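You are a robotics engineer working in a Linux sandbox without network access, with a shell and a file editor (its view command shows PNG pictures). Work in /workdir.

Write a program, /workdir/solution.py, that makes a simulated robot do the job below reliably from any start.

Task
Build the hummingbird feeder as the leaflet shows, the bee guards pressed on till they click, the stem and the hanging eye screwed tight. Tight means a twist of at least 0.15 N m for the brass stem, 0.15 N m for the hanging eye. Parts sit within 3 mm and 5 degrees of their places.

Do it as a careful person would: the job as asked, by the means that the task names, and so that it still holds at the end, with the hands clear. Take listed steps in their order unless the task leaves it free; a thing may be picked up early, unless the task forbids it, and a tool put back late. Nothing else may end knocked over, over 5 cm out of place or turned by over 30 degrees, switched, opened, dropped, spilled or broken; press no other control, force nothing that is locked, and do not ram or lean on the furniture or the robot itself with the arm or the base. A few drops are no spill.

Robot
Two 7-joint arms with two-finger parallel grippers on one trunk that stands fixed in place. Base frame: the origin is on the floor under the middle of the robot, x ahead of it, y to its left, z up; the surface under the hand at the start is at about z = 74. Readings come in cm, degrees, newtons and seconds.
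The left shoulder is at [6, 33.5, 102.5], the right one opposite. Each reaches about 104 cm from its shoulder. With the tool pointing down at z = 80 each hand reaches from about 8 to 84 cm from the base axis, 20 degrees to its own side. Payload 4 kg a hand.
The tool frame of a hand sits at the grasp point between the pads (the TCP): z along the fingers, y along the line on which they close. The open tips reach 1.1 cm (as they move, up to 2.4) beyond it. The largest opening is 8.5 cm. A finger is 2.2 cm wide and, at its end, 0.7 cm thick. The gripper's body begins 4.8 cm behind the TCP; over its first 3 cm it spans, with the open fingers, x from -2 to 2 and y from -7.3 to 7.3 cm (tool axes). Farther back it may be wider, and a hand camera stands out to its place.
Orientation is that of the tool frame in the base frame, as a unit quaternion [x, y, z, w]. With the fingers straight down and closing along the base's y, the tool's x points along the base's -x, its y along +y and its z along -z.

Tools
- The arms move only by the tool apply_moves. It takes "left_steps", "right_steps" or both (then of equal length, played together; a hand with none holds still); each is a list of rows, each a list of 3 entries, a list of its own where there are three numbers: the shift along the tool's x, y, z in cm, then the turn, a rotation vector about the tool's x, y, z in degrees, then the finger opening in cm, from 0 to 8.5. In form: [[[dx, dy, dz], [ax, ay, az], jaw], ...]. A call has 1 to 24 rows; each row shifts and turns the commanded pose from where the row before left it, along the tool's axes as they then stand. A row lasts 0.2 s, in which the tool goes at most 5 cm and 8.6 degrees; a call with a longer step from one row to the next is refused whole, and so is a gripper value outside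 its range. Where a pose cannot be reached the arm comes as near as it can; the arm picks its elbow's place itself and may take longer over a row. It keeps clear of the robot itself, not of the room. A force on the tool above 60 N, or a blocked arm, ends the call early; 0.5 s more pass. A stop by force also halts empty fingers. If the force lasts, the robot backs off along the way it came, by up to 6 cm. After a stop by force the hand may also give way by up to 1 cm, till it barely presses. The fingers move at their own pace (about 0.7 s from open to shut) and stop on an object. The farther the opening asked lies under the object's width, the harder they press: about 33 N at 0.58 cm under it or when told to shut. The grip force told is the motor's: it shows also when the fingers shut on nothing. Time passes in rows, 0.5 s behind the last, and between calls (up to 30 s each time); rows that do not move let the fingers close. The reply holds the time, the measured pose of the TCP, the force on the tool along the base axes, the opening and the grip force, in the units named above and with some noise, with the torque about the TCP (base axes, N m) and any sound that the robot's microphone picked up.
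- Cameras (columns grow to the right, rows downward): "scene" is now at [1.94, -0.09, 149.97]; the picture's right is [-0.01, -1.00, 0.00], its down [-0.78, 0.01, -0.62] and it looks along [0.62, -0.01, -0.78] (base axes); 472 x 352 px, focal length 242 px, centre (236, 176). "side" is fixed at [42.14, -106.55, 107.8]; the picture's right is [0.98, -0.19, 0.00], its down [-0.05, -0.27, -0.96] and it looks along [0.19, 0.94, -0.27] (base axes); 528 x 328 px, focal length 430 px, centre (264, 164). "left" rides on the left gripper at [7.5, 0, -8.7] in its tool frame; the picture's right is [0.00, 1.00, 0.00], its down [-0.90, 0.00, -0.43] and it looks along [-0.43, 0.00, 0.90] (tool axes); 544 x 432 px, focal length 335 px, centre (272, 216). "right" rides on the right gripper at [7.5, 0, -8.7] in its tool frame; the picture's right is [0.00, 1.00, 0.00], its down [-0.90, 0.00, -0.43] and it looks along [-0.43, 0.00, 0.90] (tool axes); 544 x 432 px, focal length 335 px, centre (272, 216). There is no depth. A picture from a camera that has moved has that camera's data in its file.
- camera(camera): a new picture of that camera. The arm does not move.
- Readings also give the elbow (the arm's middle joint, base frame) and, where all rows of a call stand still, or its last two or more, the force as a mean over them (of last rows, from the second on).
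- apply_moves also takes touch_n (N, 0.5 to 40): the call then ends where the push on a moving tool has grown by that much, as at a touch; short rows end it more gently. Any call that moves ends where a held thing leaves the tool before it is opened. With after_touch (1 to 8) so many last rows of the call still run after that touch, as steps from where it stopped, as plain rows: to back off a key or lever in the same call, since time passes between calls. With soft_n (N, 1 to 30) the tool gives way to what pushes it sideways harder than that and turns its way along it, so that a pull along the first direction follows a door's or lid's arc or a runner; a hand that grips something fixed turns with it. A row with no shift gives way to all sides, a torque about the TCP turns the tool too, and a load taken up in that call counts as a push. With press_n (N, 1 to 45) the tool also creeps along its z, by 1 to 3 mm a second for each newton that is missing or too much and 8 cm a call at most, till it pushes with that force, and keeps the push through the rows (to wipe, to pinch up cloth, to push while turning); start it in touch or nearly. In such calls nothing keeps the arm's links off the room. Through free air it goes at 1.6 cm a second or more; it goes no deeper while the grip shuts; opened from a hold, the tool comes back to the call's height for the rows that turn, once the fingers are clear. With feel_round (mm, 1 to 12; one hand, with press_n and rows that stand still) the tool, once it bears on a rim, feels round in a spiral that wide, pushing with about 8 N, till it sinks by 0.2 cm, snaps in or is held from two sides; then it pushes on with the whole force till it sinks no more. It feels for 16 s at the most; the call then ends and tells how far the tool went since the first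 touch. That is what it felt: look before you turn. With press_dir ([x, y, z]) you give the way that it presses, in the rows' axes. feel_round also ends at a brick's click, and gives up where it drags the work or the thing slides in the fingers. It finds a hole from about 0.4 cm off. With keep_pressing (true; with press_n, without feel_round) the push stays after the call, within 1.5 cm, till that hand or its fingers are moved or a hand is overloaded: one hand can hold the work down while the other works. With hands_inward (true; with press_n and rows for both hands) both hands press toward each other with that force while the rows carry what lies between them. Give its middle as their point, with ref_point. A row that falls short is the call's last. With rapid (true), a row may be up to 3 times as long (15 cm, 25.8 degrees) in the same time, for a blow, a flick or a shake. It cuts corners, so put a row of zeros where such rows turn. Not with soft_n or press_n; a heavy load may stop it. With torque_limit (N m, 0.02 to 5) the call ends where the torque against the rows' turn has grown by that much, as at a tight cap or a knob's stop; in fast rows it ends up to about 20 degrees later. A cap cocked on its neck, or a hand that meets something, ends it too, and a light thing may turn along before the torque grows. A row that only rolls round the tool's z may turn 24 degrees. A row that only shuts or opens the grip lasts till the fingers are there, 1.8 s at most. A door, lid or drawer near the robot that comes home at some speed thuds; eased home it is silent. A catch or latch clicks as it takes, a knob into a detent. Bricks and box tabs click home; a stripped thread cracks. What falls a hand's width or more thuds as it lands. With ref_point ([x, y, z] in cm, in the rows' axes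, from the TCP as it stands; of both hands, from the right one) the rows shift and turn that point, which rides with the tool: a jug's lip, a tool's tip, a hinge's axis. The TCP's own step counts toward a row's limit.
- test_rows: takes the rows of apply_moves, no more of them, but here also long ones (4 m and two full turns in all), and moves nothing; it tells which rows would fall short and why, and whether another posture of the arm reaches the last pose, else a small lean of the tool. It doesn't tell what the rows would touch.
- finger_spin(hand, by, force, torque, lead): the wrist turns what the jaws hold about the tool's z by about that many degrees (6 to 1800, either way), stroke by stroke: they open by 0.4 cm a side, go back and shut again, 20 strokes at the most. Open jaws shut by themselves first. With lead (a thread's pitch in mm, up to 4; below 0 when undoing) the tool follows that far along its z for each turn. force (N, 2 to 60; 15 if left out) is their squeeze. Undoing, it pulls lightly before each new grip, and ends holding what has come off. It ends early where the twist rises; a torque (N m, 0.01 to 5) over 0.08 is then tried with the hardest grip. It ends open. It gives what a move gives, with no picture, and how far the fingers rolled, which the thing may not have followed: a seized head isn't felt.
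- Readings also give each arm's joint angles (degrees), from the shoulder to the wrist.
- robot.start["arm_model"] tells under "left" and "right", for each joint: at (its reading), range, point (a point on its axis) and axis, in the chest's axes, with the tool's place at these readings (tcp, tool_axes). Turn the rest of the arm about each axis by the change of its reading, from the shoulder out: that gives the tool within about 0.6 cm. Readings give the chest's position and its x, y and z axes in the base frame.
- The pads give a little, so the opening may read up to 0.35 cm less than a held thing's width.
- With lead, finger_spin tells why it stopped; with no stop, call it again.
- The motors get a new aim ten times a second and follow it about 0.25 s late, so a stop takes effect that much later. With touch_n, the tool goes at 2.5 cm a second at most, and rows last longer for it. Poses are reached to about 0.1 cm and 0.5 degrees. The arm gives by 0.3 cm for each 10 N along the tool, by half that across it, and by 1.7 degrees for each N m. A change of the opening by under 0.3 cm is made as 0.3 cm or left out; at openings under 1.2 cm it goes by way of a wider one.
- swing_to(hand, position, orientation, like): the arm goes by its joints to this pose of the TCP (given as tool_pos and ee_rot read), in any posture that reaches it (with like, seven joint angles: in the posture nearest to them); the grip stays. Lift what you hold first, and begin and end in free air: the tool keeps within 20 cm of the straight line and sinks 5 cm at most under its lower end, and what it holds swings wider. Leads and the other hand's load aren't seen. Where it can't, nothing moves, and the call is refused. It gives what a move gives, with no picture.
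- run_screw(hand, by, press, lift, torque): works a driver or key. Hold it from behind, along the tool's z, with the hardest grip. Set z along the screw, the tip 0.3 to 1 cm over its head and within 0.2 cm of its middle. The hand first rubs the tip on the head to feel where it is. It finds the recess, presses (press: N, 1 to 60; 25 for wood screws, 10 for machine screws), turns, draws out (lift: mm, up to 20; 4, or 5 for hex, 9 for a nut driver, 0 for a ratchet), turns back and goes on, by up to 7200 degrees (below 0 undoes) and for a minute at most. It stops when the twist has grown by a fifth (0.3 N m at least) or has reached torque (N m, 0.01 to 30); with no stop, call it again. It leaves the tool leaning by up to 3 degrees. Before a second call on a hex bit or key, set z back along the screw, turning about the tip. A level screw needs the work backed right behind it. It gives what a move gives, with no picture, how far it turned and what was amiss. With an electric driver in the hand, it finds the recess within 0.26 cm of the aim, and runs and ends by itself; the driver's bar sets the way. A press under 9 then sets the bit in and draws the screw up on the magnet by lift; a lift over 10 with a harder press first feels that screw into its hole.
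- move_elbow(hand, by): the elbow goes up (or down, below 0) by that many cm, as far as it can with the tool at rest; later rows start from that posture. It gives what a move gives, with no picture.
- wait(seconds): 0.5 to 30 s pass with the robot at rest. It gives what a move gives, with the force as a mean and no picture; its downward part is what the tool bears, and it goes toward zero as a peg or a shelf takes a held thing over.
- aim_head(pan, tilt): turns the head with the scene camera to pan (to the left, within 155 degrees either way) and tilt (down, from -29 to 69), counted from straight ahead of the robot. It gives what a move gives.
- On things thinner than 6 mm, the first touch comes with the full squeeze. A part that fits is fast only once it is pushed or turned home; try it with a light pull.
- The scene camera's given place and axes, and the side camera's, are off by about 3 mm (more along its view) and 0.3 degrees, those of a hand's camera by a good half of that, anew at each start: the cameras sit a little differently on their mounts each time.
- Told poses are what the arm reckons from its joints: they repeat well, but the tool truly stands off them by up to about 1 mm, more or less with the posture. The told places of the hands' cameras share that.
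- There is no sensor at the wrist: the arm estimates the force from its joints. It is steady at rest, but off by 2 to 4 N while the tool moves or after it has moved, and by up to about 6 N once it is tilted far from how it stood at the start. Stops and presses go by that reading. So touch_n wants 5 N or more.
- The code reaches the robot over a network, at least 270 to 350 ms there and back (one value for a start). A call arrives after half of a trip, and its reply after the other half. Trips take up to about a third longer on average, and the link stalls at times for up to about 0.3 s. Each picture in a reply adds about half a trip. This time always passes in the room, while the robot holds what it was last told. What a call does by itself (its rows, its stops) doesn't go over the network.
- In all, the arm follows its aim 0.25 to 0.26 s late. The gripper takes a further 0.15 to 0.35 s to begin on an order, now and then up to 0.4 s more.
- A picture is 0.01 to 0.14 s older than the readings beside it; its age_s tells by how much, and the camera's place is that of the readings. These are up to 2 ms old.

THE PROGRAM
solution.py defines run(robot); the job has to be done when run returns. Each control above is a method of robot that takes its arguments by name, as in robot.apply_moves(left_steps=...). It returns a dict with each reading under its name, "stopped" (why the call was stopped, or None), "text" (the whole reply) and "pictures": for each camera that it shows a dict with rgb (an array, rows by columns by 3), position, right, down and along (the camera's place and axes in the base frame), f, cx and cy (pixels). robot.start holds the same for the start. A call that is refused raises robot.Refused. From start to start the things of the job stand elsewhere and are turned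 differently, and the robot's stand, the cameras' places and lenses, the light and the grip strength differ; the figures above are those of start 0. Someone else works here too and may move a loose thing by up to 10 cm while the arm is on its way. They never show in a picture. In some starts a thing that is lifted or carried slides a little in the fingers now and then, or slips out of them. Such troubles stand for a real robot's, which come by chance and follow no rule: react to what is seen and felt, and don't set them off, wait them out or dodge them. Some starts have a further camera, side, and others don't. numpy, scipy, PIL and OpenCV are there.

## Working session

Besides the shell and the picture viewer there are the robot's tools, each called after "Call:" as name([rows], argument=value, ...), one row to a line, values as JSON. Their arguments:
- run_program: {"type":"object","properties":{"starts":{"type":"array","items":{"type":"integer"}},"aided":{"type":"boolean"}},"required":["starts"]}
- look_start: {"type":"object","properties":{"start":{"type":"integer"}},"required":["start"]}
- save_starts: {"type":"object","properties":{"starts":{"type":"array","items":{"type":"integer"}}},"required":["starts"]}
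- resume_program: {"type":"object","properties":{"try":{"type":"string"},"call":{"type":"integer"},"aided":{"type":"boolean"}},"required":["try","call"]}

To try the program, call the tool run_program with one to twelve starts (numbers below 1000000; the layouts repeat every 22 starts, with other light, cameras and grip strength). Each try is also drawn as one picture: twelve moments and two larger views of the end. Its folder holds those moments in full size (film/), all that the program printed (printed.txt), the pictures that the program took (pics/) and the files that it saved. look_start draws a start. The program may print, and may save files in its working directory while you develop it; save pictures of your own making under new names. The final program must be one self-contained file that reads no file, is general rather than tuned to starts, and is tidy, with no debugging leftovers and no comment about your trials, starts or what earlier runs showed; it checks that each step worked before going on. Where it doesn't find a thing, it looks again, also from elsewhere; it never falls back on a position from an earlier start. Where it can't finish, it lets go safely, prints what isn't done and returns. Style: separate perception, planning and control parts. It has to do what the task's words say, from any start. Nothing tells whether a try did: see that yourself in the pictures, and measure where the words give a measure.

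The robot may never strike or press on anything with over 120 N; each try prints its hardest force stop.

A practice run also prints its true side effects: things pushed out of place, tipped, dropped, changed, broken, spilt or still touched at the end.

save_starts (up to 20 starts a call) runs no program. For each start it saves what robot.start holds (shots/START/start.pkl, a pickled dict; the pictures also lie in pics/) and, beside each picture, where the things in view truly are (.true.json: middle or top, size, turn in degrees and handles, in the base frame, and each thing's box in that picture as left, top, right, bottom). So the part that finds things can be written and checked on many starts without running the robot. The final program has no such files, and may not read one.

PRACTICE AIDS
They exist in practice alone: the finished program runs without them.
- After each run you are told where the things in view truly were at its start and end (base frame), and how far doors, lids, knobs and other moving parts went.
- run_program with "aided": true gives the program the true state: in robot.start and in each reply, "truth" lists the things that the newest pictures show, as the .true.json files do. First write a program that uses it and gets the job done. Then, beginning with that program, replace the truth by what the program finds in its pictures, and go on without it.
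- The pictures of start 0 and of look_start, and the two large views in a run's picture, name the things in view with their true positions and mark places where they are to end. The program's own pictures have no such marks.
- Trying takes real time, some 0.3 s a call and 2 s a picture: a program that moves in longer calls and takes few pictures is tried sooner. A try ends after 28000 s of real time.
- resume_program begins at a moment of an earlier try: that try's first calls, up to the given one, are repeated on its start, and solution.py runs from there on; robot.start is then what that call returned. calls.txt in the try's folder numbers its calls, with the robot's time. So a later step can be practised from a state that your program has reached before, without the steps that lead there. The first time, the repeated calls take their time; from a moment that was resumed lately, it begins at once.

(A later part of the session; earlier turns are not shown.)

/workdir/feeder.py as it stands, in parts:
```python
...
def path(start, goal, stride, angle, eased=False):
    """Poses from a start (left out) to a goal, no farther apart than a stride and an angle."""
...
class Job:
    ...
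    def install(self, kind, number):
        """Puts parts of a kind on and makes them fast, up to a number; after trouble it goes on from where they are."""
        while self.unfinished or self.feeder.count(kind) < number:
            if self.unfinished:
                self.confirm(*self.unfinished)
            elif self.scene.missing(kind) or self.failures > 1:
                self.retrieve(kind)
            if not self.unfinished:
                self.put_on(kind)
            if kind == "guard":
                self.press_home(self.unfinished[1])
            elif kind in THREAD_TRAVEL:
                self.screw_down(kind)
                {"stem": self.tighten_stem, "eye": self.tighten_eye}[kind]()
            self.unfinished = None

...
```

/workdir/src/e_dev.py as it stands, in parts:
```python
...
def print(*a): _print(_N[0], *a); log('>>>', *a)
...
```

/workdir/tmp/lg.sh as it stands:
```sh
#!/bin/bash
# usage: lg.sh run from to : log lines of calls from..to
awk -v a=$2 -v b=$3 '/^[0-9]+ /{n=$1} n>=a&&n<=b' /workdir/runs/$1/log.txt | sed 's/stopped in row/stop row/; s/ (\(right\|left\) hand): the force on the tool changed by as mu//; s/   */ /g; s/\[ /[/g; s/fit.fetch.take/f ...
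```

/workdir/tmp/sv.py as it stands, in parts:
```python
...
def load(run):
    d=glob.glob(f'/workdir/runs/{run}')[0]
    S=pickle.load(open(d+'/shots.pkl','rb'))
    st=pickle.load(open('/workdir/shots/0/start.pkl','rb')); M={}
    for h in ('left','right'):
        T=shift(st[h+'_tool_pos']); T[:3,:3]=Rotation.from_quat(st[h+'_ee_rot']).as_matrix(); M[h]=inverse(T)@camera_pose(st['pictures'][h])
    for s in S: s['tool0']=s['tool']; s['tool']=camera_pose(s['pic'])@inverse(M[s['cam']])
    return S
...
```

```bash
cd /workdir; bash tmp/lg.sh 043_start129 140 228 175 | sed 's/install.//; s/tighten_stem/ts/' | cut -c1-165; python3 - <<'E'
import sys; sys.path[:0]=['/workdir/tmp']
from sv import *
S=load('043_start125'); print([(i,s['n'],s['tag'][-30:]) for i,s in enumerate(S)][-14:])
S=load('043_start129'); print([(i,s['n'],s['tag'][-30:]) for i,s in enumerate(S) if 140<s['n']<240])
E
```

```text
140 screw_down.sight_feeder.look shot 40
 follow (0.1) True [41.57 7.39] spin -1.0 
141 screw_down.stroke 370s l 24 [41.57 7.39 86.7 ] y-35 l0.1 w 1.8 F [1 -1 6] M 0.19 q [-4 51 -70 102 52 67 132] 
142 screw_down.stroke 376s l 23 [41.52 7.45 86.81] y145 l0.1 w 3.17 F [1 0 -1] M 0.06 q [18 32 -25 103 17 49 -17] 
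143 screw_down.sight_feeder.look shot 41
 centre_on_brass (0.0) no
 follow (0.0) True [41.61 7.69] spin -29.0 
144 ts.move 378s l 5 [41.55 7.34 95.01] y145 l0.4 w 3.17 F [2 0 -1] M -0.03 q [17 26 -28 95 13 63 -13] 
145 ts.hold_down.sight_feeder.look shot 42
 centre_on_brass (0.0) no
 follow (0.0) True [41.6 7.7] spin -29.0 
 find_ports (0.1) True spin -34.5 
 plan_hold (0.0) [43.67 1.86 80.37] y110 l35
146 ts.hold_down.travel.move 384s r 24 [46.14 -5.11 90.25] y111 l34.6 w 0.0 F [1 -3 1] M 0.04 q [10 35 -6 97 -38 57 -60] 
147 ts.hold_down.travel.move 386s r 2 [46.07 -4.59 90.2 ] y109 l34.7 w 0.0 F [2 -2 5] M 0.07 q [11 36 -6 97 -38 57 -62] 
148 ts.hold_down.settle.move 388s r 6 [43.69 1.88 82.88] y109 l35.2 w 0.0 F [2 -2 -1] M 0.06 q [16 43 -9 100 -44 44 -59] 
149 ts.hold_down.feel 391s r 13 [43.68 1.88 80.38] y109 l35.2 w 0.0 F [2 -1 0] M 0.13 q [16 46 -10 101 -46 41 -56] stop row 13
150 ts.hold_down.feel 393s r 5 [43.72 1.93 80.35] y110 l35.7 w 0.0 F [-2 -5 23] M 0.15 q [15 46 -11 101 -46 41 -55] 
151 ts.hold_down.look shot 43
 centre_on_brass (0.0) no
 follow (0.0) True [41.64 7.73] spin -34.5 
 plan_nut_grip (0.2) None
>>> Trouble: no way to grip the stem's nut.
152 recover.free_hand.grip 395s l 2 [41.47 7.33 95.02] y145 l0.4 w 4.68 F [1 0 -1] M 0.05 q [17 26 -28 95 13 63 -13] 
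153 recover.free_hand.move 397s l 5 [41.5 7.33 103.03] y145 l0.4 w 4.68 F [1 0 -1] M 0.01 q [16 22 -28 86 10 76 -10] 
154 recover.free_hand.grip 399s r 2 [43.77 2.02 80.42] y110 l35.7 w 1.48 F [2 -1 2] M -0.09 q [15 46 -11 101 -46 41 -55] 
155 recover.free_hand.move 401s r 5 [43.75 2. 87.8 ] y110 l35.2 w 1.48 F [1 -3 0] M -0.12 q [18 38 -8 99 -42 49 -64] 
156 recover.look_over.use.park.travel.move 407s r 24 [47.85 -45.41 97.6 ] y-92 l0.3 w 1.48 F [0 0 1] M -0.1 q [-34 23 -24 93 10 66 96] 
157 recover.look_over.use.park.travel.move 408s r 2 [47.89 -46.06 97.76] y-90 l0.3 w 1.48 F [-2 -2 0] M 0.08 q [-34 23 -24 93 10 66 98] 
158 recover.look_over.travel.move 411s l 7 [41.95 7.03 95.98] y150 l0.5 w 8.52 F [0 -1 0] M 0.14 q [18 26 -26 93 12 65 -17] 
159 recover.look_over.look shot 44
160 recover.find_feeder.look_over.travel.move 413s l 3 [43.07 6.86 100.03] y150 l0.2 w 8.52 F [-1 -1 -1] M 0.08 q [18 24 -26 87 11 71 -15] 
161 recover.find_feeder.look_over.look shot 45
 centre_on_brass (0.0) no
 follow (0.0) True [41.66 7.78] spin -34.5 
 plan_push (0.6) right [38.58 19.28 77.2 ] y-75 l0 [1.55 -5.8 0. ]
162 recover.push_feeder.use.park.travel.move 419s l 14 [47.93 45.99 97.95] y90 l0.1 w 8.52 F [0 0 0] M 0.01 q [-41 25 -34 92 15 68 93] 
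163 recover.push_feeder.travel.move 424s r 20 [38.5 19.28 81.17] y-75 l0.3 w 8.52 F [0 0 -2] M -0.06 q [47 57 -25 64 23 64 33] 
164 recover.push_feeder.feel 429s r 16 [38.42 19.28 77.13] y-75 l0.3 w 8.52 F [1 -1 -1] M -0.01 q [47 60 -24 66 24 59 32] 
165 recover.push_feeder.feel 435s r 23 [40.4 12.15 77.17] y-75 l0.3 w 8.52 F [0 0 0] M 0.04 q [40 54 -24 78 25 52 35] 
166 recover.push_feeder.move 437s r 6 [40.17 13.21 83.2 ] y-75 l0.2 w 8.52 F [0 0 0] M -0.16 q [40 50 -26 74 23 60 36] 
167 recover.push_feeder.find_feeder.look_over.travel.move 440s r 10 [43.14 3.5 99.98] y-90 l0.2 w 8.52 F [0 0 0] M -0.05 q [29 33 -27 73 15 77 34] 
168 recover.push_feeder.find_feeder.look_over.look shot 46
 centre_on_brass (0.0) no
 follow (0.0) True [42.83 1.85] spin -36.5 
169 confirm.look shot 47
 centre_on_brass (0.0) no
 follow (0.0) True [42.82 1.85] spin -36.5 
 shows (0.0) stem True 
170 screw_down.reach_over.find_feeder.look_over.travel.move 443s r 3 [42.93 3.83 100.09] y-90 l0.2 w 8.52 F [0 0 -1] M -0.13 q [30 34 -27 73 15 77 34] 
171 screw_down.reach_over.find_feeder.look_over.look shot 48
 follow (0.0) True [42.88 2.3 ] spin -36.5 
172 screw_down.reach_over.travel.move 446s r 7 [42.92 2.18 91.78] y-90 l0.3 w 3.17 F [2 0 1] M 0.03 q [28 36 -26 84 17 64 33] 
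173 screw_down.reach_over.feel 451s r 20 [42.9 2.19 86.79] y-90 l0.3 w 3.17 F [1 1 3] M 0.01 q [28 40 -25 88 19 57 31] 
174 screw_down.sight_feeder.look shot 49
 follow (0.0) True [42.89 2.32] spin -36.5 
175 screw_down.stroke 458s r 24 [42.96 2.25 86.65] y90 l0.3 w 1.73 F [-2 -1 6] M 0.07 q [58 39 23 89 -17 56 -119] 
176 screw_down.stroke 464s r 23 [42.91 2.23 86.87] y-90 l0.2 w 3.24 F [0 0 1] M 0.01 q [29 40 -24 88 18 57 32] 
177 screw_down.sight_feeder.look shot 50
 follow (0.0) True [42.79 2.39] spin -45.5 
178 screw_down.stroke 470s r 24 [42.95 2.38 86.84] y90 l0.2 w 1.76 F [1 0 7] M 0.04 q [58 38 24 89 -18 56 -119] 
179 screw_down.stroke 476s r 23 [42.86 2.26 86.76] y-90 l0.3 w 3.17 F [2 0 0] M -0.06 q [30 40 -24 88 18 57 32] 
180 screw_down.sight_feeder.look shot 51
 follow (0.0) True [42.75 2.44] spin -73.5 
181 screw_down.stroke 483s r 24 [42.86 2.38 86.74] y90 l0.2 w 1.8 F [1 0 6] M 0.03 q [58 39 24 89 -18 57 -119] 
182 screw_down.stroke 489s r 23 [42.78 2.27 86.75] y-90 l0.4 w 3.17 F [2 2 1] M 0.05 q [30 40 -23 87 18 57 32] 
183 screw_down.sight_feeder.look shot 52
 follow (0.0) True [42.68 2.44] spin -101.5 
184 ts.move 491s r 5 [42.82 2.34 94.98] y-90 l0.1 w 3.17 F [0 1 -1] M -0.08 q [29 34 -25 81 15 68 35] 
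185 ts.hold_down.sight_feeder.look shot 53
 follow (0.0) True [42.68 2.41] spin -101.5 
 find_ports (0.1) True spin -105.0 
 plan_hold (0.0) [44.29 8.39 80.37] y-105 l35
186 ts.hold_down.travel.move 498s l 24 [46.1 16.25 90.5 ] y-111 l33.7 w 0.0 F [1 0 1] M -0.09 q [-6 32 -9 102 -33 59 -50] 
187 ts.hold_down.travel.move 499s l 3 [46.05 15.01 90.17] y-105 l34.9 w 0.0 F [1 0 -1] M 0.06 q [-5 33 -8 103 -35 58 -55] 
188 ts.hold_down.settle.move 501s l 6 [44.23 8.41 82.86] y-105 l35.0 w 0.0 F [1 -1 0] M -0.06 q [1 41 -12 108 -42 43 -52] 
189 ts.hold_down.feel 504s l 13 [44.3 8.47 80.33] y-105 l34.9 w 0.0 F [0 -1 1] M 0.1 q [0 44 -14 108 -42 40 -50] stop row 13c
190 ts.hold_down.feel 506s l 5 [44.33 8.46 80.3 ] y-105 l35.5 w 0.0 F [-3 0 24] M 0.01 q [0 44 -14 108 -42 40 -49] 
191 ts.hold_down.look shot 54
 follow (0.0) True [42.76 2.41] spin -105.0 
 plan_nut_grip (0.2) [43.3 1.95 81.98] y140 l25
192 ts.travel.move 512s r 22 [43.42 1.84 94. ] y140 l25.0 w 3.76 F [2 -1 0] M -0.03 q [28 38 -2 77 -23 75 -61] 
193 ts.settle.move 514s r 6 [43.3 1.88 84.91] y140 l25.0 w 3.76 F [0 -1 -1] M 0.0 q [28 45 -2 83 -24 64 -56] 
194 ts.feel 518s r 12 [43.35 1.84 81.93] y140 l25.0 w 3.76 F [4 -1 2] M 0.06 q [28 48 -3 84 -25 60 -55] 
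195 ts.wrench.grip 519s r 2 [43.39 1.89 81.98] y140 l25.0 w 2.59 F [4 -1 4] M 0.02 q [28 48 -3 84 -25 60 -55] 
196 ts.wrench 523s r 16 [42.94 1.64 81.86] y98 l25.2 w 2.52 F [0 -1 1] M 0.04 q [29 38 0 106 -45 34 -74] 
197 ts.wrench.twist_released 525s r 0 [42.93 1.63 81.85] y98 l25.3 w 2.52 F [1 -1 0] M 0.01 q [29 38 0 106 -45 34 -74] 
198 ts.wrench.twist_released.grip 526s r 2 [42.91 1.62 81.88] y98 l25.4 w 3.76 F [1 -1 0] M -0.1 q [29 38 0 106 -45 34 -74] 
199 ts.wrench.twist_released 528s r 0 [42.9 1.62 81.87] y98 l25.4 w 3.76 F [0 -1 1] M -0.11 q [29 38 0 106 -45 34 -74] 
>>> The brass stem took a twist of 0.12 N m.
200 ts 530s r 6 [43.37 1.88 81.86] y140 l25.3 w 3.76 F [2 -1 1] M -0.01 q [27 48 -3 84 -25 60 -55] 
201 ts.wrench.grip 531s r 2 [43.42 1.82 81.92] y140 l25.3 w 2.59 F [0 -5 2] M 0.01 q [27 48 -3 84 -25 60 -55] 
202 ts.wrench 536s r 19 [42.87 1.6 81.85] y89 l24.8 w 2.56 F [-2 -4 0] M 0.08 q [31 37 1 110 -49 29 -79] 
203 ts.wrench.twist_released 538s r 0 [42.87 1.59 81.84] y89 l24.7 w 2.56 F [-1 -3 1] M 0.1 q [31 37 0 110 -49 29 -79] 
204 ts.wrench.twist_released.grip 539s r 2 [42.93 1.61 81.87] y89 l24.8 w 3.79 F [0 -2 2] M -0.03 q [31 37 1 110 -49 29 -79] 
205 ts.wrench.twist_released 540s r 0 [42.94 1.62 81.91] y89 l24.8 w 3.79 F [0 -2 2] M -0.04 q [31 37 1 110 -49 29 -79] 
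>>> The brass stem took a twist of 0.14 N m.
206 ts 543s r 8 [43.52 1.84 81.85] y140 l25.3 w 3.79 F [2 -1 0] M 0.07 q [27 48 -3 84 -25 60 -54] 
207 ts.wrench.grip 544s r 2 [43.48 1.83 81.92] y140 l25.2 w 2.59 F [-2 -4 1] M -0.04 q [27 48 -3 84 -25 60 -54] 
208 ts.wrench 550s r 23 [42.81 1.63 81.82] y80 l25.0 w 2.59 F [-3 0 1] M 0.07 q [32 36 0 113 -54 24 -83] 
209 ts.wrench.twist_released 552s r 0 [42.85 1.61 81.83] y80 l25.1 w 2.59 F [-1 0 2] M 0.08 q [32 36 1 113 -54 24 -84] 
210 ts.wrench.twist_released.grip 553s r 2 [42.94 1.61 81.9 ] y80 l25.1 w 3.84 F [0 -2 0] M -0.06 q [32 36 0 113 -54 24 -83] 
211 ts.wrench.twist_released 554s r 0 [42.9 1.6 81.9] y80 l25.1 w 3.84 F [0 -2 0] M -0.06 q [32 36 0 113 -54 24 -83] 
>>> The brass stem took a twist of 0.14 N m.
212 ts 557s r 9 [43.48 1.84 81.91] y140 l25.2 w 3.84 F [2 -3 -1] M -0.07 q [27 48 -3 84 -25 60 -55] 
213 ts.wrench.grip 559s r 2 [43.52 1.8 81.89] y140 l25.3 w 2.59 F [4 -1 1] M 0.01 q [27 48 -3 84 -25 60 -55] 
214 ts.wrench 562s r 13 [43.17 1.52 81.84] y107 l25.0 w 2.59 F [-2 -2 3] M 0.12 q [28 40 0 101 -39 41 -70] 
215 ts.wrench.twist_released 564s r 0 [43.2 1.51 81.84] y107 l24.9 w 2.59 F [-2 -2 3] M 0.07 q [28 40 0 101 -39 41 -70] 
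216 ts.wrench.twist_released.grip 565s r 2 [43.25 1.6 81.94] y107 l25.1 w 3.79 F [1 -1 1] M -0.09 q [28 40 0 101 -40 41 -70] 
217 ts.wrench.twist_released 567s r 0 [43.25 1.6 81.93] y107 l25.1 w 3.79 F [1 -1 1] M -0.09 q [28 40 0 101 -40 41 -70] 
>>> The brass stem took a twist of 0.16 N m.
218 ts 568s r 5 [43.55 1.82 81.93] y140 l25.1 w 3.79 F [1 -1 -1] M -0.23 q [27 48 -3 84 -25 60 -55] 
219 ts.wrench.grip 570s r 2 [43.54 1.82 81.93] y140 l25.1 w 2.59 F [1 -1 -1] M -0.27 q [27 48 -3 84 -25 60 -55] 
220 ts.wrench 577s r 18 [43.03 1.46 81.81] y94 l24.9 w 2.52 F [-2 -2 2] M 0.25 q [29 38 0 107 -46 32 -76] 
221 ts.wrench.twist_released 578s r 0 [43.02 1.48 81.82] y94 l24.8 w 2.52 F [-2 -2 2] M 0.2 q [30 38 0 107 -46 32 -76] 
222 ts.wrench.twist_released.grip 580s r 2 [43.11 1.57 81.93] y94 l24.8 w 3.76 F [1 0 2] M -0.01 q [30 38 0 107 -46 32 -77] 
223 ts.wrench.twist_released 581s r 0 [43.1 1.57 81.91] y94 l24.8 w 3.76 F [1 0 2] M -0.02 q [30 38 0 107 -46 32 -77] 
>>> The brass stem took a twist of 0.22 N m.
224 ts.back_off.rise.move 583s r 6 [43.01 1.58 93.92] y94 l25.3 w 3.76 F [-1 -2 1] M -0.28 q [35 26 8 101 -36 49 -91] 
225 ts.back_off.rise.move 584s l 1 [44.1 8.44 81.52] y-105 l34.7 w 0.0 F [1 -1 -2] M -0.03 q [1 42 -13 109 -42 41 -51] 
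226 ts.back_off.move 586s l 6 [45.83 14.03 90.05] y-105 l34.7 w 0.0 F [1 -2 -1] M -0.09 q [-4 33 -9 103 -35 57 -56] 
 plan_grasp (0.2) flower left fit 1.4 [57.25 5.31 76.62] y-150 l0
227 put_on.fetch.take.use.park.travel.move 592s r 24 [47.69 -42.39 97.67] y-104 l2.3 w 3.76 F [0 0 -1] M -0.06 q [-21 21 -8 94 1 66 88] 
228 put_on.fetch.take.use.park.travel.move 594s r 4 [48.12 -46.12 97.99] y-90 l0.0 w 3.76 F [0 0 0] M -0.2 q [-25 22 -10 92 4 66 104] 
[(93, 377, 'l.put_on.fetch.take.pinch.look'), (94, 379, 'install.put_on.line_up.look'), (95, 385, 'l.screw_down.sight_feeder.look'), (96, 388, 'l.screw_down.sight_feeder.look'), (97, 391, 'l.screw_down.sight_feeder.look'), (98, 394, 'l.screw_down.sight_feeder.look'), (99, 397, 'l.screw_down.sight_feeder.look'), (100, 400, 'l.screw_down.sight_feeder.look'), (101, 403, 'l.screw_down.sight_feeder.look'), (102, 406, 'l.screw_down.sight_feeder.look'), (103, 409, 'l.screw_down.sight_feeder.look'), (104, 412, 'l.screw_down.sight_feeder.look'), (105, 413, 'ye.hold_down.sight_feeder.look'), (106, 419, 'all.tighten_eye.hold_down.look')]
[(41, 143, 'l.screw_down.sight_feeder.look'), (42, 145, 'em.hold_down.sight_feeder.look'), (43, 151, 'll.tighten_stem.hold_down.look'), (44, 159, 'recover.look_over.look'), (45, 161, 'ver.find_feeder.look_over.look'), (46, 168, 'der.find_feeder.look_over.look'), (47, 169, 'install.confirm.look'), (48, 171, 'ver.find_feeder.look_over.look'), (49, 174, 'l.screw_down.sight_feeder.look'), (50, 177, 'l.screw_down.sight_feeder.look'), (51, 180, 'l.screw_down.sight_feeder.look'), (52, 183, 'l.screw_down.sight_feeder.look'), (53, 185, 'em.hold_down.sight_feeder.look'), (54, 191, 'll.tighten_stem.hold_down.look'), (55, 231, 'l.put_on.fetch.take.sight.look'), (56, 235, 'l.put_on.fetch.take.pinch.look'), (57, 237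, 'install.put_on.line_up.look')]
```

```bash
cd /workdir; python3 tmp/sv.py 043_start125 94 105 106; bash tmp/lg.sh 043_start128 383 402 175 | sed 's/install.//' | cut -c1-200; bash tmp/lg.sh 043_start124 70 84 175 | cut -c1-150
```

```text
383 put_on.confirm.look shot 98
 follow (0.0) True [51.85 5.8 ] spin -85.5 
 shows (0.0) moat True 
 plan_grasp (0.1) eye left bring 21.4 [88.53 36.86 77.18] y53 l30
384 put_on.fetch.take.travel.move 907s l 24 [85.87 35.24 104.86] y53 l30.4 w 3.72 F [0 1 -1] M 0.03 q [2 61 -28 15 45 82 120] 
385 put_on.fetch.take.travel.move 909s l 7 [85.81 35.29 83.8 ] y53 l30.4 w 3.72 F [-1 1 0] M -0.06 q [-3 65 -24 48 51 53 98] 
386 put_on.fetch.take.sight.look shot 99
 sight (0.2) eye [88.17 35.41 74.78] t103 q0.85 
 plan_grasp (0.1) eye left bring 20.3 [88.72 36.97 77.18] y53 l30
387 put_on.fetch.take.pinch.travel.move 915s l 20 [88.64 37. 80.31] y53 l30.3 w 3.72 F [-1 1 -1] M -0.09 q [-3 72 -25 36 50 54 103] 
388 put_on.fetch.take.pinch.feel 917s l 7 [88.68 36.95 77.16] y53 l30.3 w 3.72 F [-1 1 -1] M -0.09 q [-3 75 -24 37 51 52 102] 
389 put_on.fetch.take.pinch.grip 919s l 2 [88.68 36.96 77.17] y53 l30.2 w 2.13 F [0 1 0] M -0.11 q [-3 75 -24 37 51 52 102] 
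390 put_on.fetch.take.pinch.look shot 100
 measure_held (0.0) shift [-0.13 0.07 0. ] eye [88.02 35.49 74.78] t103 q1.00 
 plan_put_down (0.2) [64.56 26.6 77.16] y93 l30
391 put_on.fetch.put_down.travel.move 923s l 24 [88.51 37.01 100.44] y53 l30.5 w 2.13 F [-2 0 -1] M -0.01 q [3 70 -26 1 44 83 125] left hand out of reach, approached a
392 put_on.fetch.put_down.travel.move 926s l 8 [78.67 29.8 90.22] y68 l32.1 w 2.13 F [-2 1 -1] M -0.2 q [9 54 -12 58 44 59 77] 
>>> Trouble: the left arm didn't get through: None.
 plan_put_down (0.2) [64.56 26.6 77.16] y93 l30
393 recover.free_hand.put_down.travel.move 930s l 17 [71.56 29.88 84.32] y81 l31.8 w 2.13 F [-1 0 -3] M -0.08 q [14 53 -6 70 44 57 57] 
>>> Trouble: the left arm didn't get through: None.
 plan_put_down (0.2) [64.56 26.6 77.16] y93 l30
394 recover.free_hand.put_down.travel.move 934s l 12 [67.87 28.71 81.37] y87 l31.1 w 2.13 F [-2 1 -2] M -0.27 q [16 54 -5 75 44 57 47] 
>>> Trouble: the left arm didn't get through: None.
 plan_put_down (0.2) [64.56 28.6 77.16] y93 l30
395 recover.free_hand.put_down.travel.move 936s l 7 [66.36 29.64 79.95] y90 l30.9 w 2.13 F [0 0 -2] M -0.05 q [16 54 -4 77 43 56 44] 
396 recover.free_hand.put_down.feel 940s l 12 [66.3 29.78 78.1 ] y90 l30.8 w 2.13 F [-1 1 -2] M -0.1 q [16 56 -4 78 44 54 43] 
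397 recover.free_hand.put_down.let_go.grip 941s l 2 [66.29 29.77 78.12] y90 l31.0 w 3.72 F [-1 1 -2] M -0.15 q [16 56 -4 78 44 54 42] 
398 recover.free_hand.put_down.rise.move 942s l 1 [65.4 29.16 81.28] y92 l30.3 w 3.72 F [-1 1 -2] M -0.23 q [16 52 -5 78 42 58 44] 
399 recover.park.travel.move 946s l 12 [48.63 46.45 98.42] y89 l0.3 w 3.72 F [0 0 0] M 0.08 q [-34 24 -24 90 11 68 99] 
400 recover.look_over.travel.move 949s l 11 [65.38 28.82 96.09] y60 l0.2 w 8.52 F [-1 1 -1] M 0.18 q [-8 46 -28 57 20 81 105] 
401 recover.look_over.look shot 101
402 recover.find_feeder.look_over.travel.move 953s l 12 [50.46 5.06 100.08] y30 l0.3 w 8.52 F [-1 1 0] M 0.05 q [12 36 -37 72 22 79 102] 
70 install.put_on.fetch.take.plan_take.park.travel.move 163s r 17 [47.99 -45.97 97.97] y-90 l0.0 w 8.48 F [0 -1 0] M -0.18 q [-35 24 -26 92 11 67 97] 
 plan_grasp (0.1) stem None
 plan_grasp (1.3) stem left rescue 7.3 [52.11 60.05 76.65] y-154 l0
71 install.put_on.fetch.take.plan_take.rescue.pinch.travel.move 170s l 20 [52.06 60.02 80.04] y-154 l0.3 w 2.81 F [-2 0 -1] M 0.04 q [-30 45 2 86 -2 4
72 install.put_on.fetch.take.plan_take.rescue.pinch.feel 172s l 7 [52.07 60.01 76.56] y-154 l0.3 w 2.81 F [-1 1 -1] M -0.05 q [-30 49 2 88 -2 44 6] 
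73 install.put_on.fetch.take.plan_take.rescue.pinch.grip 174s l 2 [52.08 60.03 76.61] y-154 l0.3 w 0.76 F [-2 1 0] M -0.06 q [-30 49 2 88 -2 44 6] 
74 install.put_on.fetch.take.plan_take.rescue.pinch.look shot 23
 plan_put_down (0.1) [49.41 42.4 76.65] y126 l0
75 install.put_on.fetch.take.plan_take.rescue.put_down.travel.move 180s l 20 [49.46 42.4 78.03] y127 l0.4 w 0.76 F [-1 1 -1] M -0.1 q [-24 41 -17 105 
76 install.put_on.fetch.take.plan_take.rescue.put_down.feel 183s l 12 [49.39 42.38 76.61] y126 l0.5 w 0.76 F [-1 1 1] M 0.04 q [-23 43 -16 106 20 35 4
77 install.put_on.fetch.take.plan_take.rescue.put_down.let_go.grip 185s l 2 [49.4 42.37 76.62] y126 l0.6 w 2.84 F [0 1 0] M 0.06 q [-23 43 -16 106 20 
78 install.put_on.fetch.take.plan_take.rescue.put_down.rise.move 186s l 1 [49.44 42.39 80.63] y126 l0.4 w 2.84 F [-1 2 -2] M -0.09 q [-25 38 -19 104 1
>>> Trouble: no way to take the brass stem.
79 recover.free_hand.grip 188s l 2 [49.44 42.39 80.61] y126 l0.4 w 4.32 F [0 1 -1] M -0.1 q [-25 39 -19 104 18 40 50] 
80 recover.free_hand.move 189s l 5 [49.47 42.43 88.61] y126 l0.4 w 4.32 F [-1 0 0] M -0.07 q [-27 31 -22 100 14 53 54] 
81 recover.look_over.travel.move 192s l 7 [49.74 41.98 95.92] y120 l0.1 w 8.53 F [0 -1 0] M 0.06 q [-29 26 -25 93 12 64 61] 
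82 recover.look_over.look shot 24
83 recover.find_feeder.look_over.travel.move 196s l 15 [41.2 2.53 99.91] y60 l0.1 w 8.53 F [-1 0 -2] M -0.02 q [14 30 -43 84 20 74 61] 
84 recover.find_feeder.look_over.look shot 25
 follow (0.0) True [42.01 3.96] spin -25.0 
 plan_grasp (0.1) stem left raise 3.8 [48.73 42.83 76.78] y-56 l40
```

View /workdir/tmp/m.png

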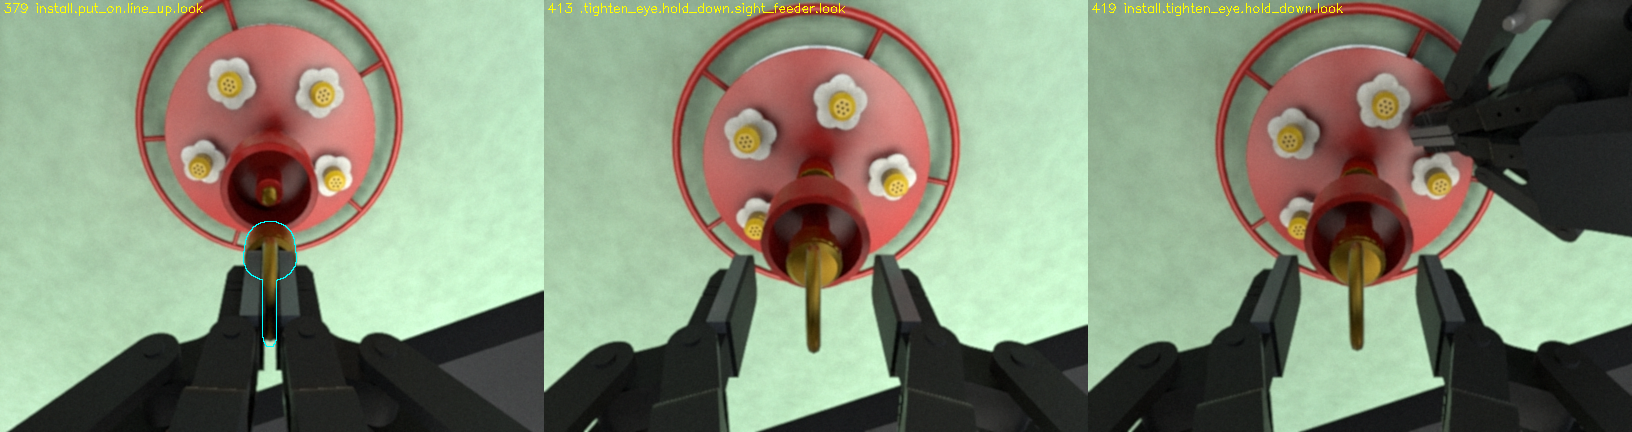

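```bash
cd /workdir; grep -h "out of reach" runs/*/log.txt | sed 's/.*q \[[^]]*\]//' | sort | uniq -c | sort -rn | head; grep -l "out of reach" runs/*/log.txt; grep -h -A1 "out of reach" runs/0[34]*/log.txt | cut -c1-150 | head -20; python3 - <<'E'
import sys; sys.path[:0]=['/workdir/tmp']
from sv import *
S=load('043_start125'); print([(i,s['n'],s['tag'][-22:]) for i,s in enumerate(S)][80:94])
E
python3 tmp/sv.py 043_start125 84 88 89 97 99 101
```

```text
      2  right hand out of reach, approached as far as the arm can: row 1 (row 
      1  right hand out of reach, approached as far as the arm can: row 5 (row 
      1  right hand out of reach, approached as far as the arm can: row 4 (row 
      1  right hand out of reach, approached as far as the arm can: row 3 (row 
      1  right hand out of reach, approached as far as the arm can: row 2 (row 
      1  right hand out of reach, approached as far as the arm can: row 12 (row
      1  left hand out of reach, approached as far as the arm can: row 11 (row 
runs/023_start0/log.txt
runs/023_start1/log.txt
runs/023_start2/log.txt
runs/034_start59/log.txt
runs/043_start128/log.txt
375 withdraw.park.move._play 911s r 1 [ 77.08 -27.62  99.87] y-135 l8.4 w 8.52 F [ 1 -1 -1] M 0.0 q [  2  67 -28   2  21 105  41] right hand out of re
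376 withdraw.park.unwind 916s r 0 [ 48.02 -45.97  98.06] y-90 l0.2 w 8.52 F [ 2  1 -2] M -0.01 q [-47  28 -44  92  20  69  88] 
--
391 install.put_on.fetch.put_down.travel.move 923s l 24 [ 88.51  37.01 100.44] y53 l30.5 w 2.13 F [-2  0 -1] M -0.01 q [  3  70 -26   1  44  83 125] l
392 install.put_on.fetch.put_down.travel.move 926s l 8 [78.67 29.8  90.22] y68 l32.1 w 2.13 F [-2  1 -1] M -0.2 q [  9  54 -12  58  44  59  77] 
[(80, 317, 'll.put_on.line_up.look'), (81, 325, 'll.put_on.confirm.look'), (82, 330, '.fetch.take.sight.look'), (83, 334, '.fetch.take.pinch.look'), (84, 337, 'll.put_on.line_up.look'), (85, 343, 'll.put_on.confirm.look'), (86, 350, '.fetch.take.sight.look'), (87, 354, '.fetch.take.pinch.look'), (88, 356, 'll.put_on.line_up.look'), (89, 361, 'll.put_on.confirm.look'), (90, 363, '.fetch.take.sight.look'), (91, 367, '.fetch.take.pinch.look'), (92, 373, '.fetch.take.sight.look'), (93, 377, '.fetch.take.pinch.look')]
```

View /workdir/tmp/m.png

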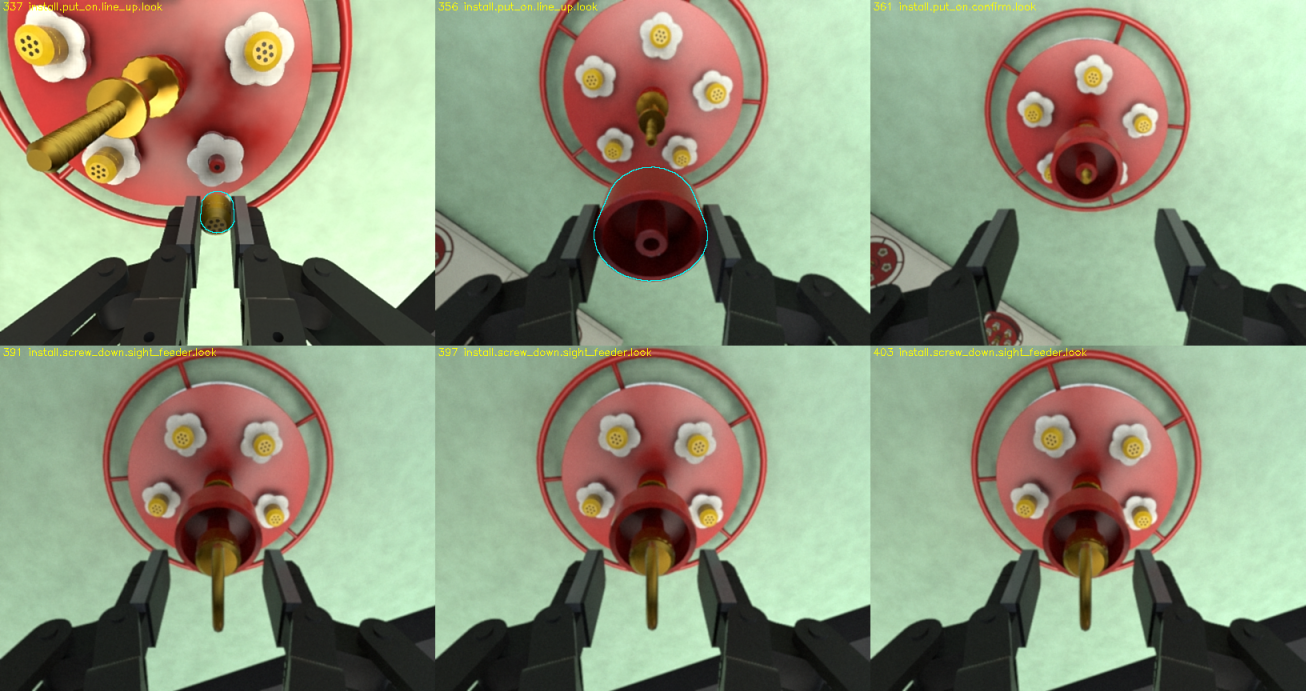

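```bash
cd /workdir; wc -l src/*.py; cat mk.sh; cat src/a_base.py
```

```text
   193 src/a_base.py
   816 src/b_perception.py
   587 src/c_planning.py
   770 src/d_control.py
    73 src/e_dev.py
    26 src/f_drop.py
    34 src/g_tumble.py
  2499 total
#!/bin/bash
cd /workdir
cat src/a_base.py src/b_perception.py src/c_planning.py src/d_control.py > feeder.py
case "$1" in
 final) cp feeder.py solution.py;;
 drop) cat feeder.py src/e_dev.py src/f_drop.py > solution.py;;
 tumble) cat feeder.py src/e_dev.py src/g_tumble.py > solution.py;;
 *) cat feeder.py src/e_dev.py > solution.py;;
esac
python3 -c "import ast;ast.parse(open('solution.py').read())"
"""Builds the hummingbird feeder of the leaflet with two arms and their hand cameras.

The file has four parts: models of the parts and the gripper, perception, planning and
control.  Lengths are in cm, angles in degrees, and poses are 4 x 4 matrices in the base frame.
"""
import copy
import itertools
import re
from contextlib import suppress
from dataclasses import dataclass, replace
from functools import cache

import cv2
import numpy as np
from scipy import ndimage
from scipy.optimize import least_squares
from scipy.spatial import cKDTree
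from scipy.spatial.transform import Rotation

# ======================================================================================
# Models
# ======================================================================================

TABLE = 74.0
X, Y, Z = np.eye(3)


def unit(v):
    return v / np.linalg.norm(v)


def wrap(angle, period=360):
    return (angle + period / 2) % period - period / 2


def heading(angle):
    return np.array([np.cos(np.radians(angle)), np.sin(np.radians(angle)), 0])


def azimuth(v):
    return np.degrees(np.arctan2(v[1], v[0]))


def gap(a, b):
    """Distance as seen from above."""
    return np.linalg.norm(np.asarray(a)[..., :2] - np.asarray(b)[..., :2], axis=-1)


def shift(v):
    pose = np.eye(4)
    pose[:3, 3] = v
    return pose


def turn(axis, angle, pivot=(0, 0, 0)):
    pose = np.eye(4)
    pose[:3, :3] = cv2.Rodrigues(np.radians(angle) * np.asarray(axis, float))[0]
    pose[:3, 3] = pivot - pose[:3, :3] @ pivot
    return pose


def rotation_vector(pose):
    return Rotation.from_matrix(pose[:3, :3]).as_rotvec(degrees=True)


def inverse(pose):
    return np.linalg.inv(pose)


def carry(pose, points):
    return np.asarray(points) @ pose[:3, :3].T + pose[:3, 3]


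def place_of(pose):
    return pose[:3, 3]


def tilt_of(pose):
    return np.degrees(np.arccos(np.clip(pose[2, 2], -1, 1)))


def upright(place, height, spin=0):
    return shift([place[0], place[1], height]) @ turn(Z, spin)


def at_height(pose, height):
    return shift(Z * (height - pose[2, 3])) @ pose


# A shape is a list of convex pieces, each given by its corner points.  A part's frame has its
# origin in the middle of its foot and z along its axis.

def circle(radius, z, centre=(0, 0, 0), count=None):
    angles = np.linspace(0, 2 * np.pi, count or int(12 + 7 * radius), endpoint=False)
    return np.c_[radius * np.cos(angles), radius * np.sin(angles), np.full(len(angles), z)] + centre


def lathe(*profile, centre=(0, 0, 0)):
    """A convex solid of revolution through these (radius, height) pairs."""
    return np.vstack([circle(radius, z, centre) for radius, z in profile])


def drum(radius, bottom, top, centre=(0, 0, 0)):
    return lathe((radius, bottom), (radius, top), centre=centre)


def hoop(radius, section, count):
    """A ring about z with this cross-section, given as (outward, upward) pairs."""
    cuts = [np.array([(radius + out) * heading(angle) + up * Z for out, up in section])
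            for angle in np.linspace(0, 360, count + 1)]
    return [np.vstack(pair) for pair in zip(cuts, cuts[1:])]


def round_section(radius, z):
    return circle(radius, 0, (0, z, 0), 12)[:, :2]


def box(x, y, z):
    return np.array(list(itertools.product(x, y, z)), float)


def cloud(shape, pitch=0.6):
    """Points spread through a shape, its corners first."""
    points = list(shape)
    for piece in shape:
        ends = piece[::max(1, len(piece) // 40)]
        for share in np.linspace(0, 0.5, int(np.ptp(piece, axis=0).max() / pitch / 2) + 2)[1:]:
            points.append((ends[:, None] * share + ends * (1 - share)).reshape(-1, 3))
    points = np.vstack(points)
    return points[np.unique(np.round(points / pitch), axis=0, return_index=True)[1]]


def fivefold(piece):
    return [carry(turn(Z, 72 * k), piece) for k in range(5)]


BIG, ON_PORT = ("dish", "ring", "cover"), ("flower", "guard")
PORT_RADIUS, PORT_TOP, PLATE_TOP, BOSS_TOP = 5.1, 2.9, 0.85, 2.5
PERCH_RADIUS, PERCH_HEIGHT = 10.1, 1.28
DISH_BODY = [lathe((6.0, 0), (8.1, 1.3), (8.1, 1.5)), drum(7.38, 1.5, 3.27)]
ROD = [drum(0.25, 3.3, 6.4)]
PERCH = hoop(PERCH_RADIUS, round_section(0.31, PERCH_HEIGHT), 60)
THREAD = [drum(0.25, 5.8, 9.4)]
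SHAPES = {
    "dish": DISH_BODY + ROD,
    "ring": PERCH + hoop(7.73, [(-0.2, 0), (0.2, 0), (0.2, 1.27), (-0.2, 1.27)], 48)
    + fivefold(np.vstack([box([7.9], [-0.2, 0.2], [0.9, 1.3]), box([10.0], [-0.2, 0.2], [1.1, 1.5])])),
    "cover": [lathe((7.85, 0), (7.93, 0.4), (7.93, PLATE_TOP)), drum(1.3, PLATE_TOP, BOSS_TOP)]
    + fivefold(drum(0.42, PLATE_TOP, PORT_TOP, (PORT_RADIUS, 0, 0))),
    "stem": [drum(1.3, 0, 1.4), drum(0.4, 1.4, 5.4), drum(0.9, 5.4, 5.8)] + THREAD,
    "flower": fivefold(np.vstack([circle(1.25, 0), lathe((0.78, 0.3), (0.86, 1.2), centre=(0.8, 0, 0))])),
    "guard": [lathe((0.81, 0), (0.81, 1.23), (0.47, 1.57))],
    "moat": [lathe((2.28, 0), (2.44, 2.55)), drum(0.7, 2.5, 2.8)],
    "eye": [lathe((1.1, 0), (1.1, 1.3), (0.8, 1.7))]
    + [carry(shift(3.35 * Z) @ turn(Y, 90), piece) for piece in hoop(1.63, round_section(0.22, 0), 24)],
}
HEIGHT = {kind: np.vstack(shape)[:, 2].max() for kind, shape in SHAPES.items()}
CLOUD = {kind: cloud(shape, 0.8 if kind in BIG else 0.35) for kind, shape in SHAPES.items()}
RADIUS = {kind: max(gap(points, Z).max(), HEIGHT[kind] / 2) for kind, points in CLOUD.items()}

# Heights of a part's foot above the table: where it meets what it goes on, and where it ends.
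ENTRY = {"ring": 3.3, "cover": 6.4, "stem": 6.4, "flower": 5.8, "guard": 5.8, "moat": 14.75, "eye": 14.75}
SEAT = {"ring": 1.5, "cover": 2.9, "stem": 5.37, "flower": 3.77, "guard": 5.0, "moat": 11.05, "eye": 13.8}
THREAD_TRAVEL = {"stem": 0.5, "eye": 0.42}
SHORT_OF_SEAT = {"guard": 0.2, **THREAD_TRAVEL}

OPEN, SHUT = 8.5, 0.0
CAMERA = np.array([7.5, 0, -8.7])
SHOULDERS, REACH = np.array([[6, 33.5], [6, -33.5]]), 94


def finger_end(width):
    """How far the fingertips reach beyond the TCP at this opening."""
    return np.sqrt(5.75 ** 2 - (width / 2 - 0.55) ** 2) - 3.3


def finger_boxes(width):
    """Pads, their backs and the links of both fingers, as (x, y, z) ranges in the tool frame."""
    side, end = width / 2, finger_end(width)
    one = [((-1.1, 1.1), (side, side + 0.75), (end - 3.75, end)),
           ((-0.75, 0.75), (side + 0.75, side + 1.4), (end - 3.75, end - 0.65)),
           ((-2.0, 2.0), (side + 0.3, side + 2.0), (-5.5, end - 3.8)),
           ((-1.4, 1.4), (side + 0.3, side + 3.9), (-6.0, end - 3.9)),
           ((-2.0, 2.0), (0, max(5.2, side + 3.1)), (-8.0, -4.8))]
    return [(x, sorted(sign * np.array(y)), z) for x, y, z in one for sign in (1, -1)]


def gripper_boxes(width):
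    """The fingers, then the body, the block on its back, the camera and the camera's mount."""
    return finger_boxes(width) + [
        ((-3.0, 3.0), (-4.2, 4.2), (-10.0, -8.0)), ((-4.2, 4.2), (-4.2, 4.2), (-31.0, -10.0)),
        ((-5.4, -2.7), (-1.3, 1.3), (-12.0, -8.4)), ((6.7, 9.7), (-1.5, 1.5), (-11.5, -8.3)),
        ((2.0, 8.2), (-2.5, 2.5), (-17.5, -11.0))]
```

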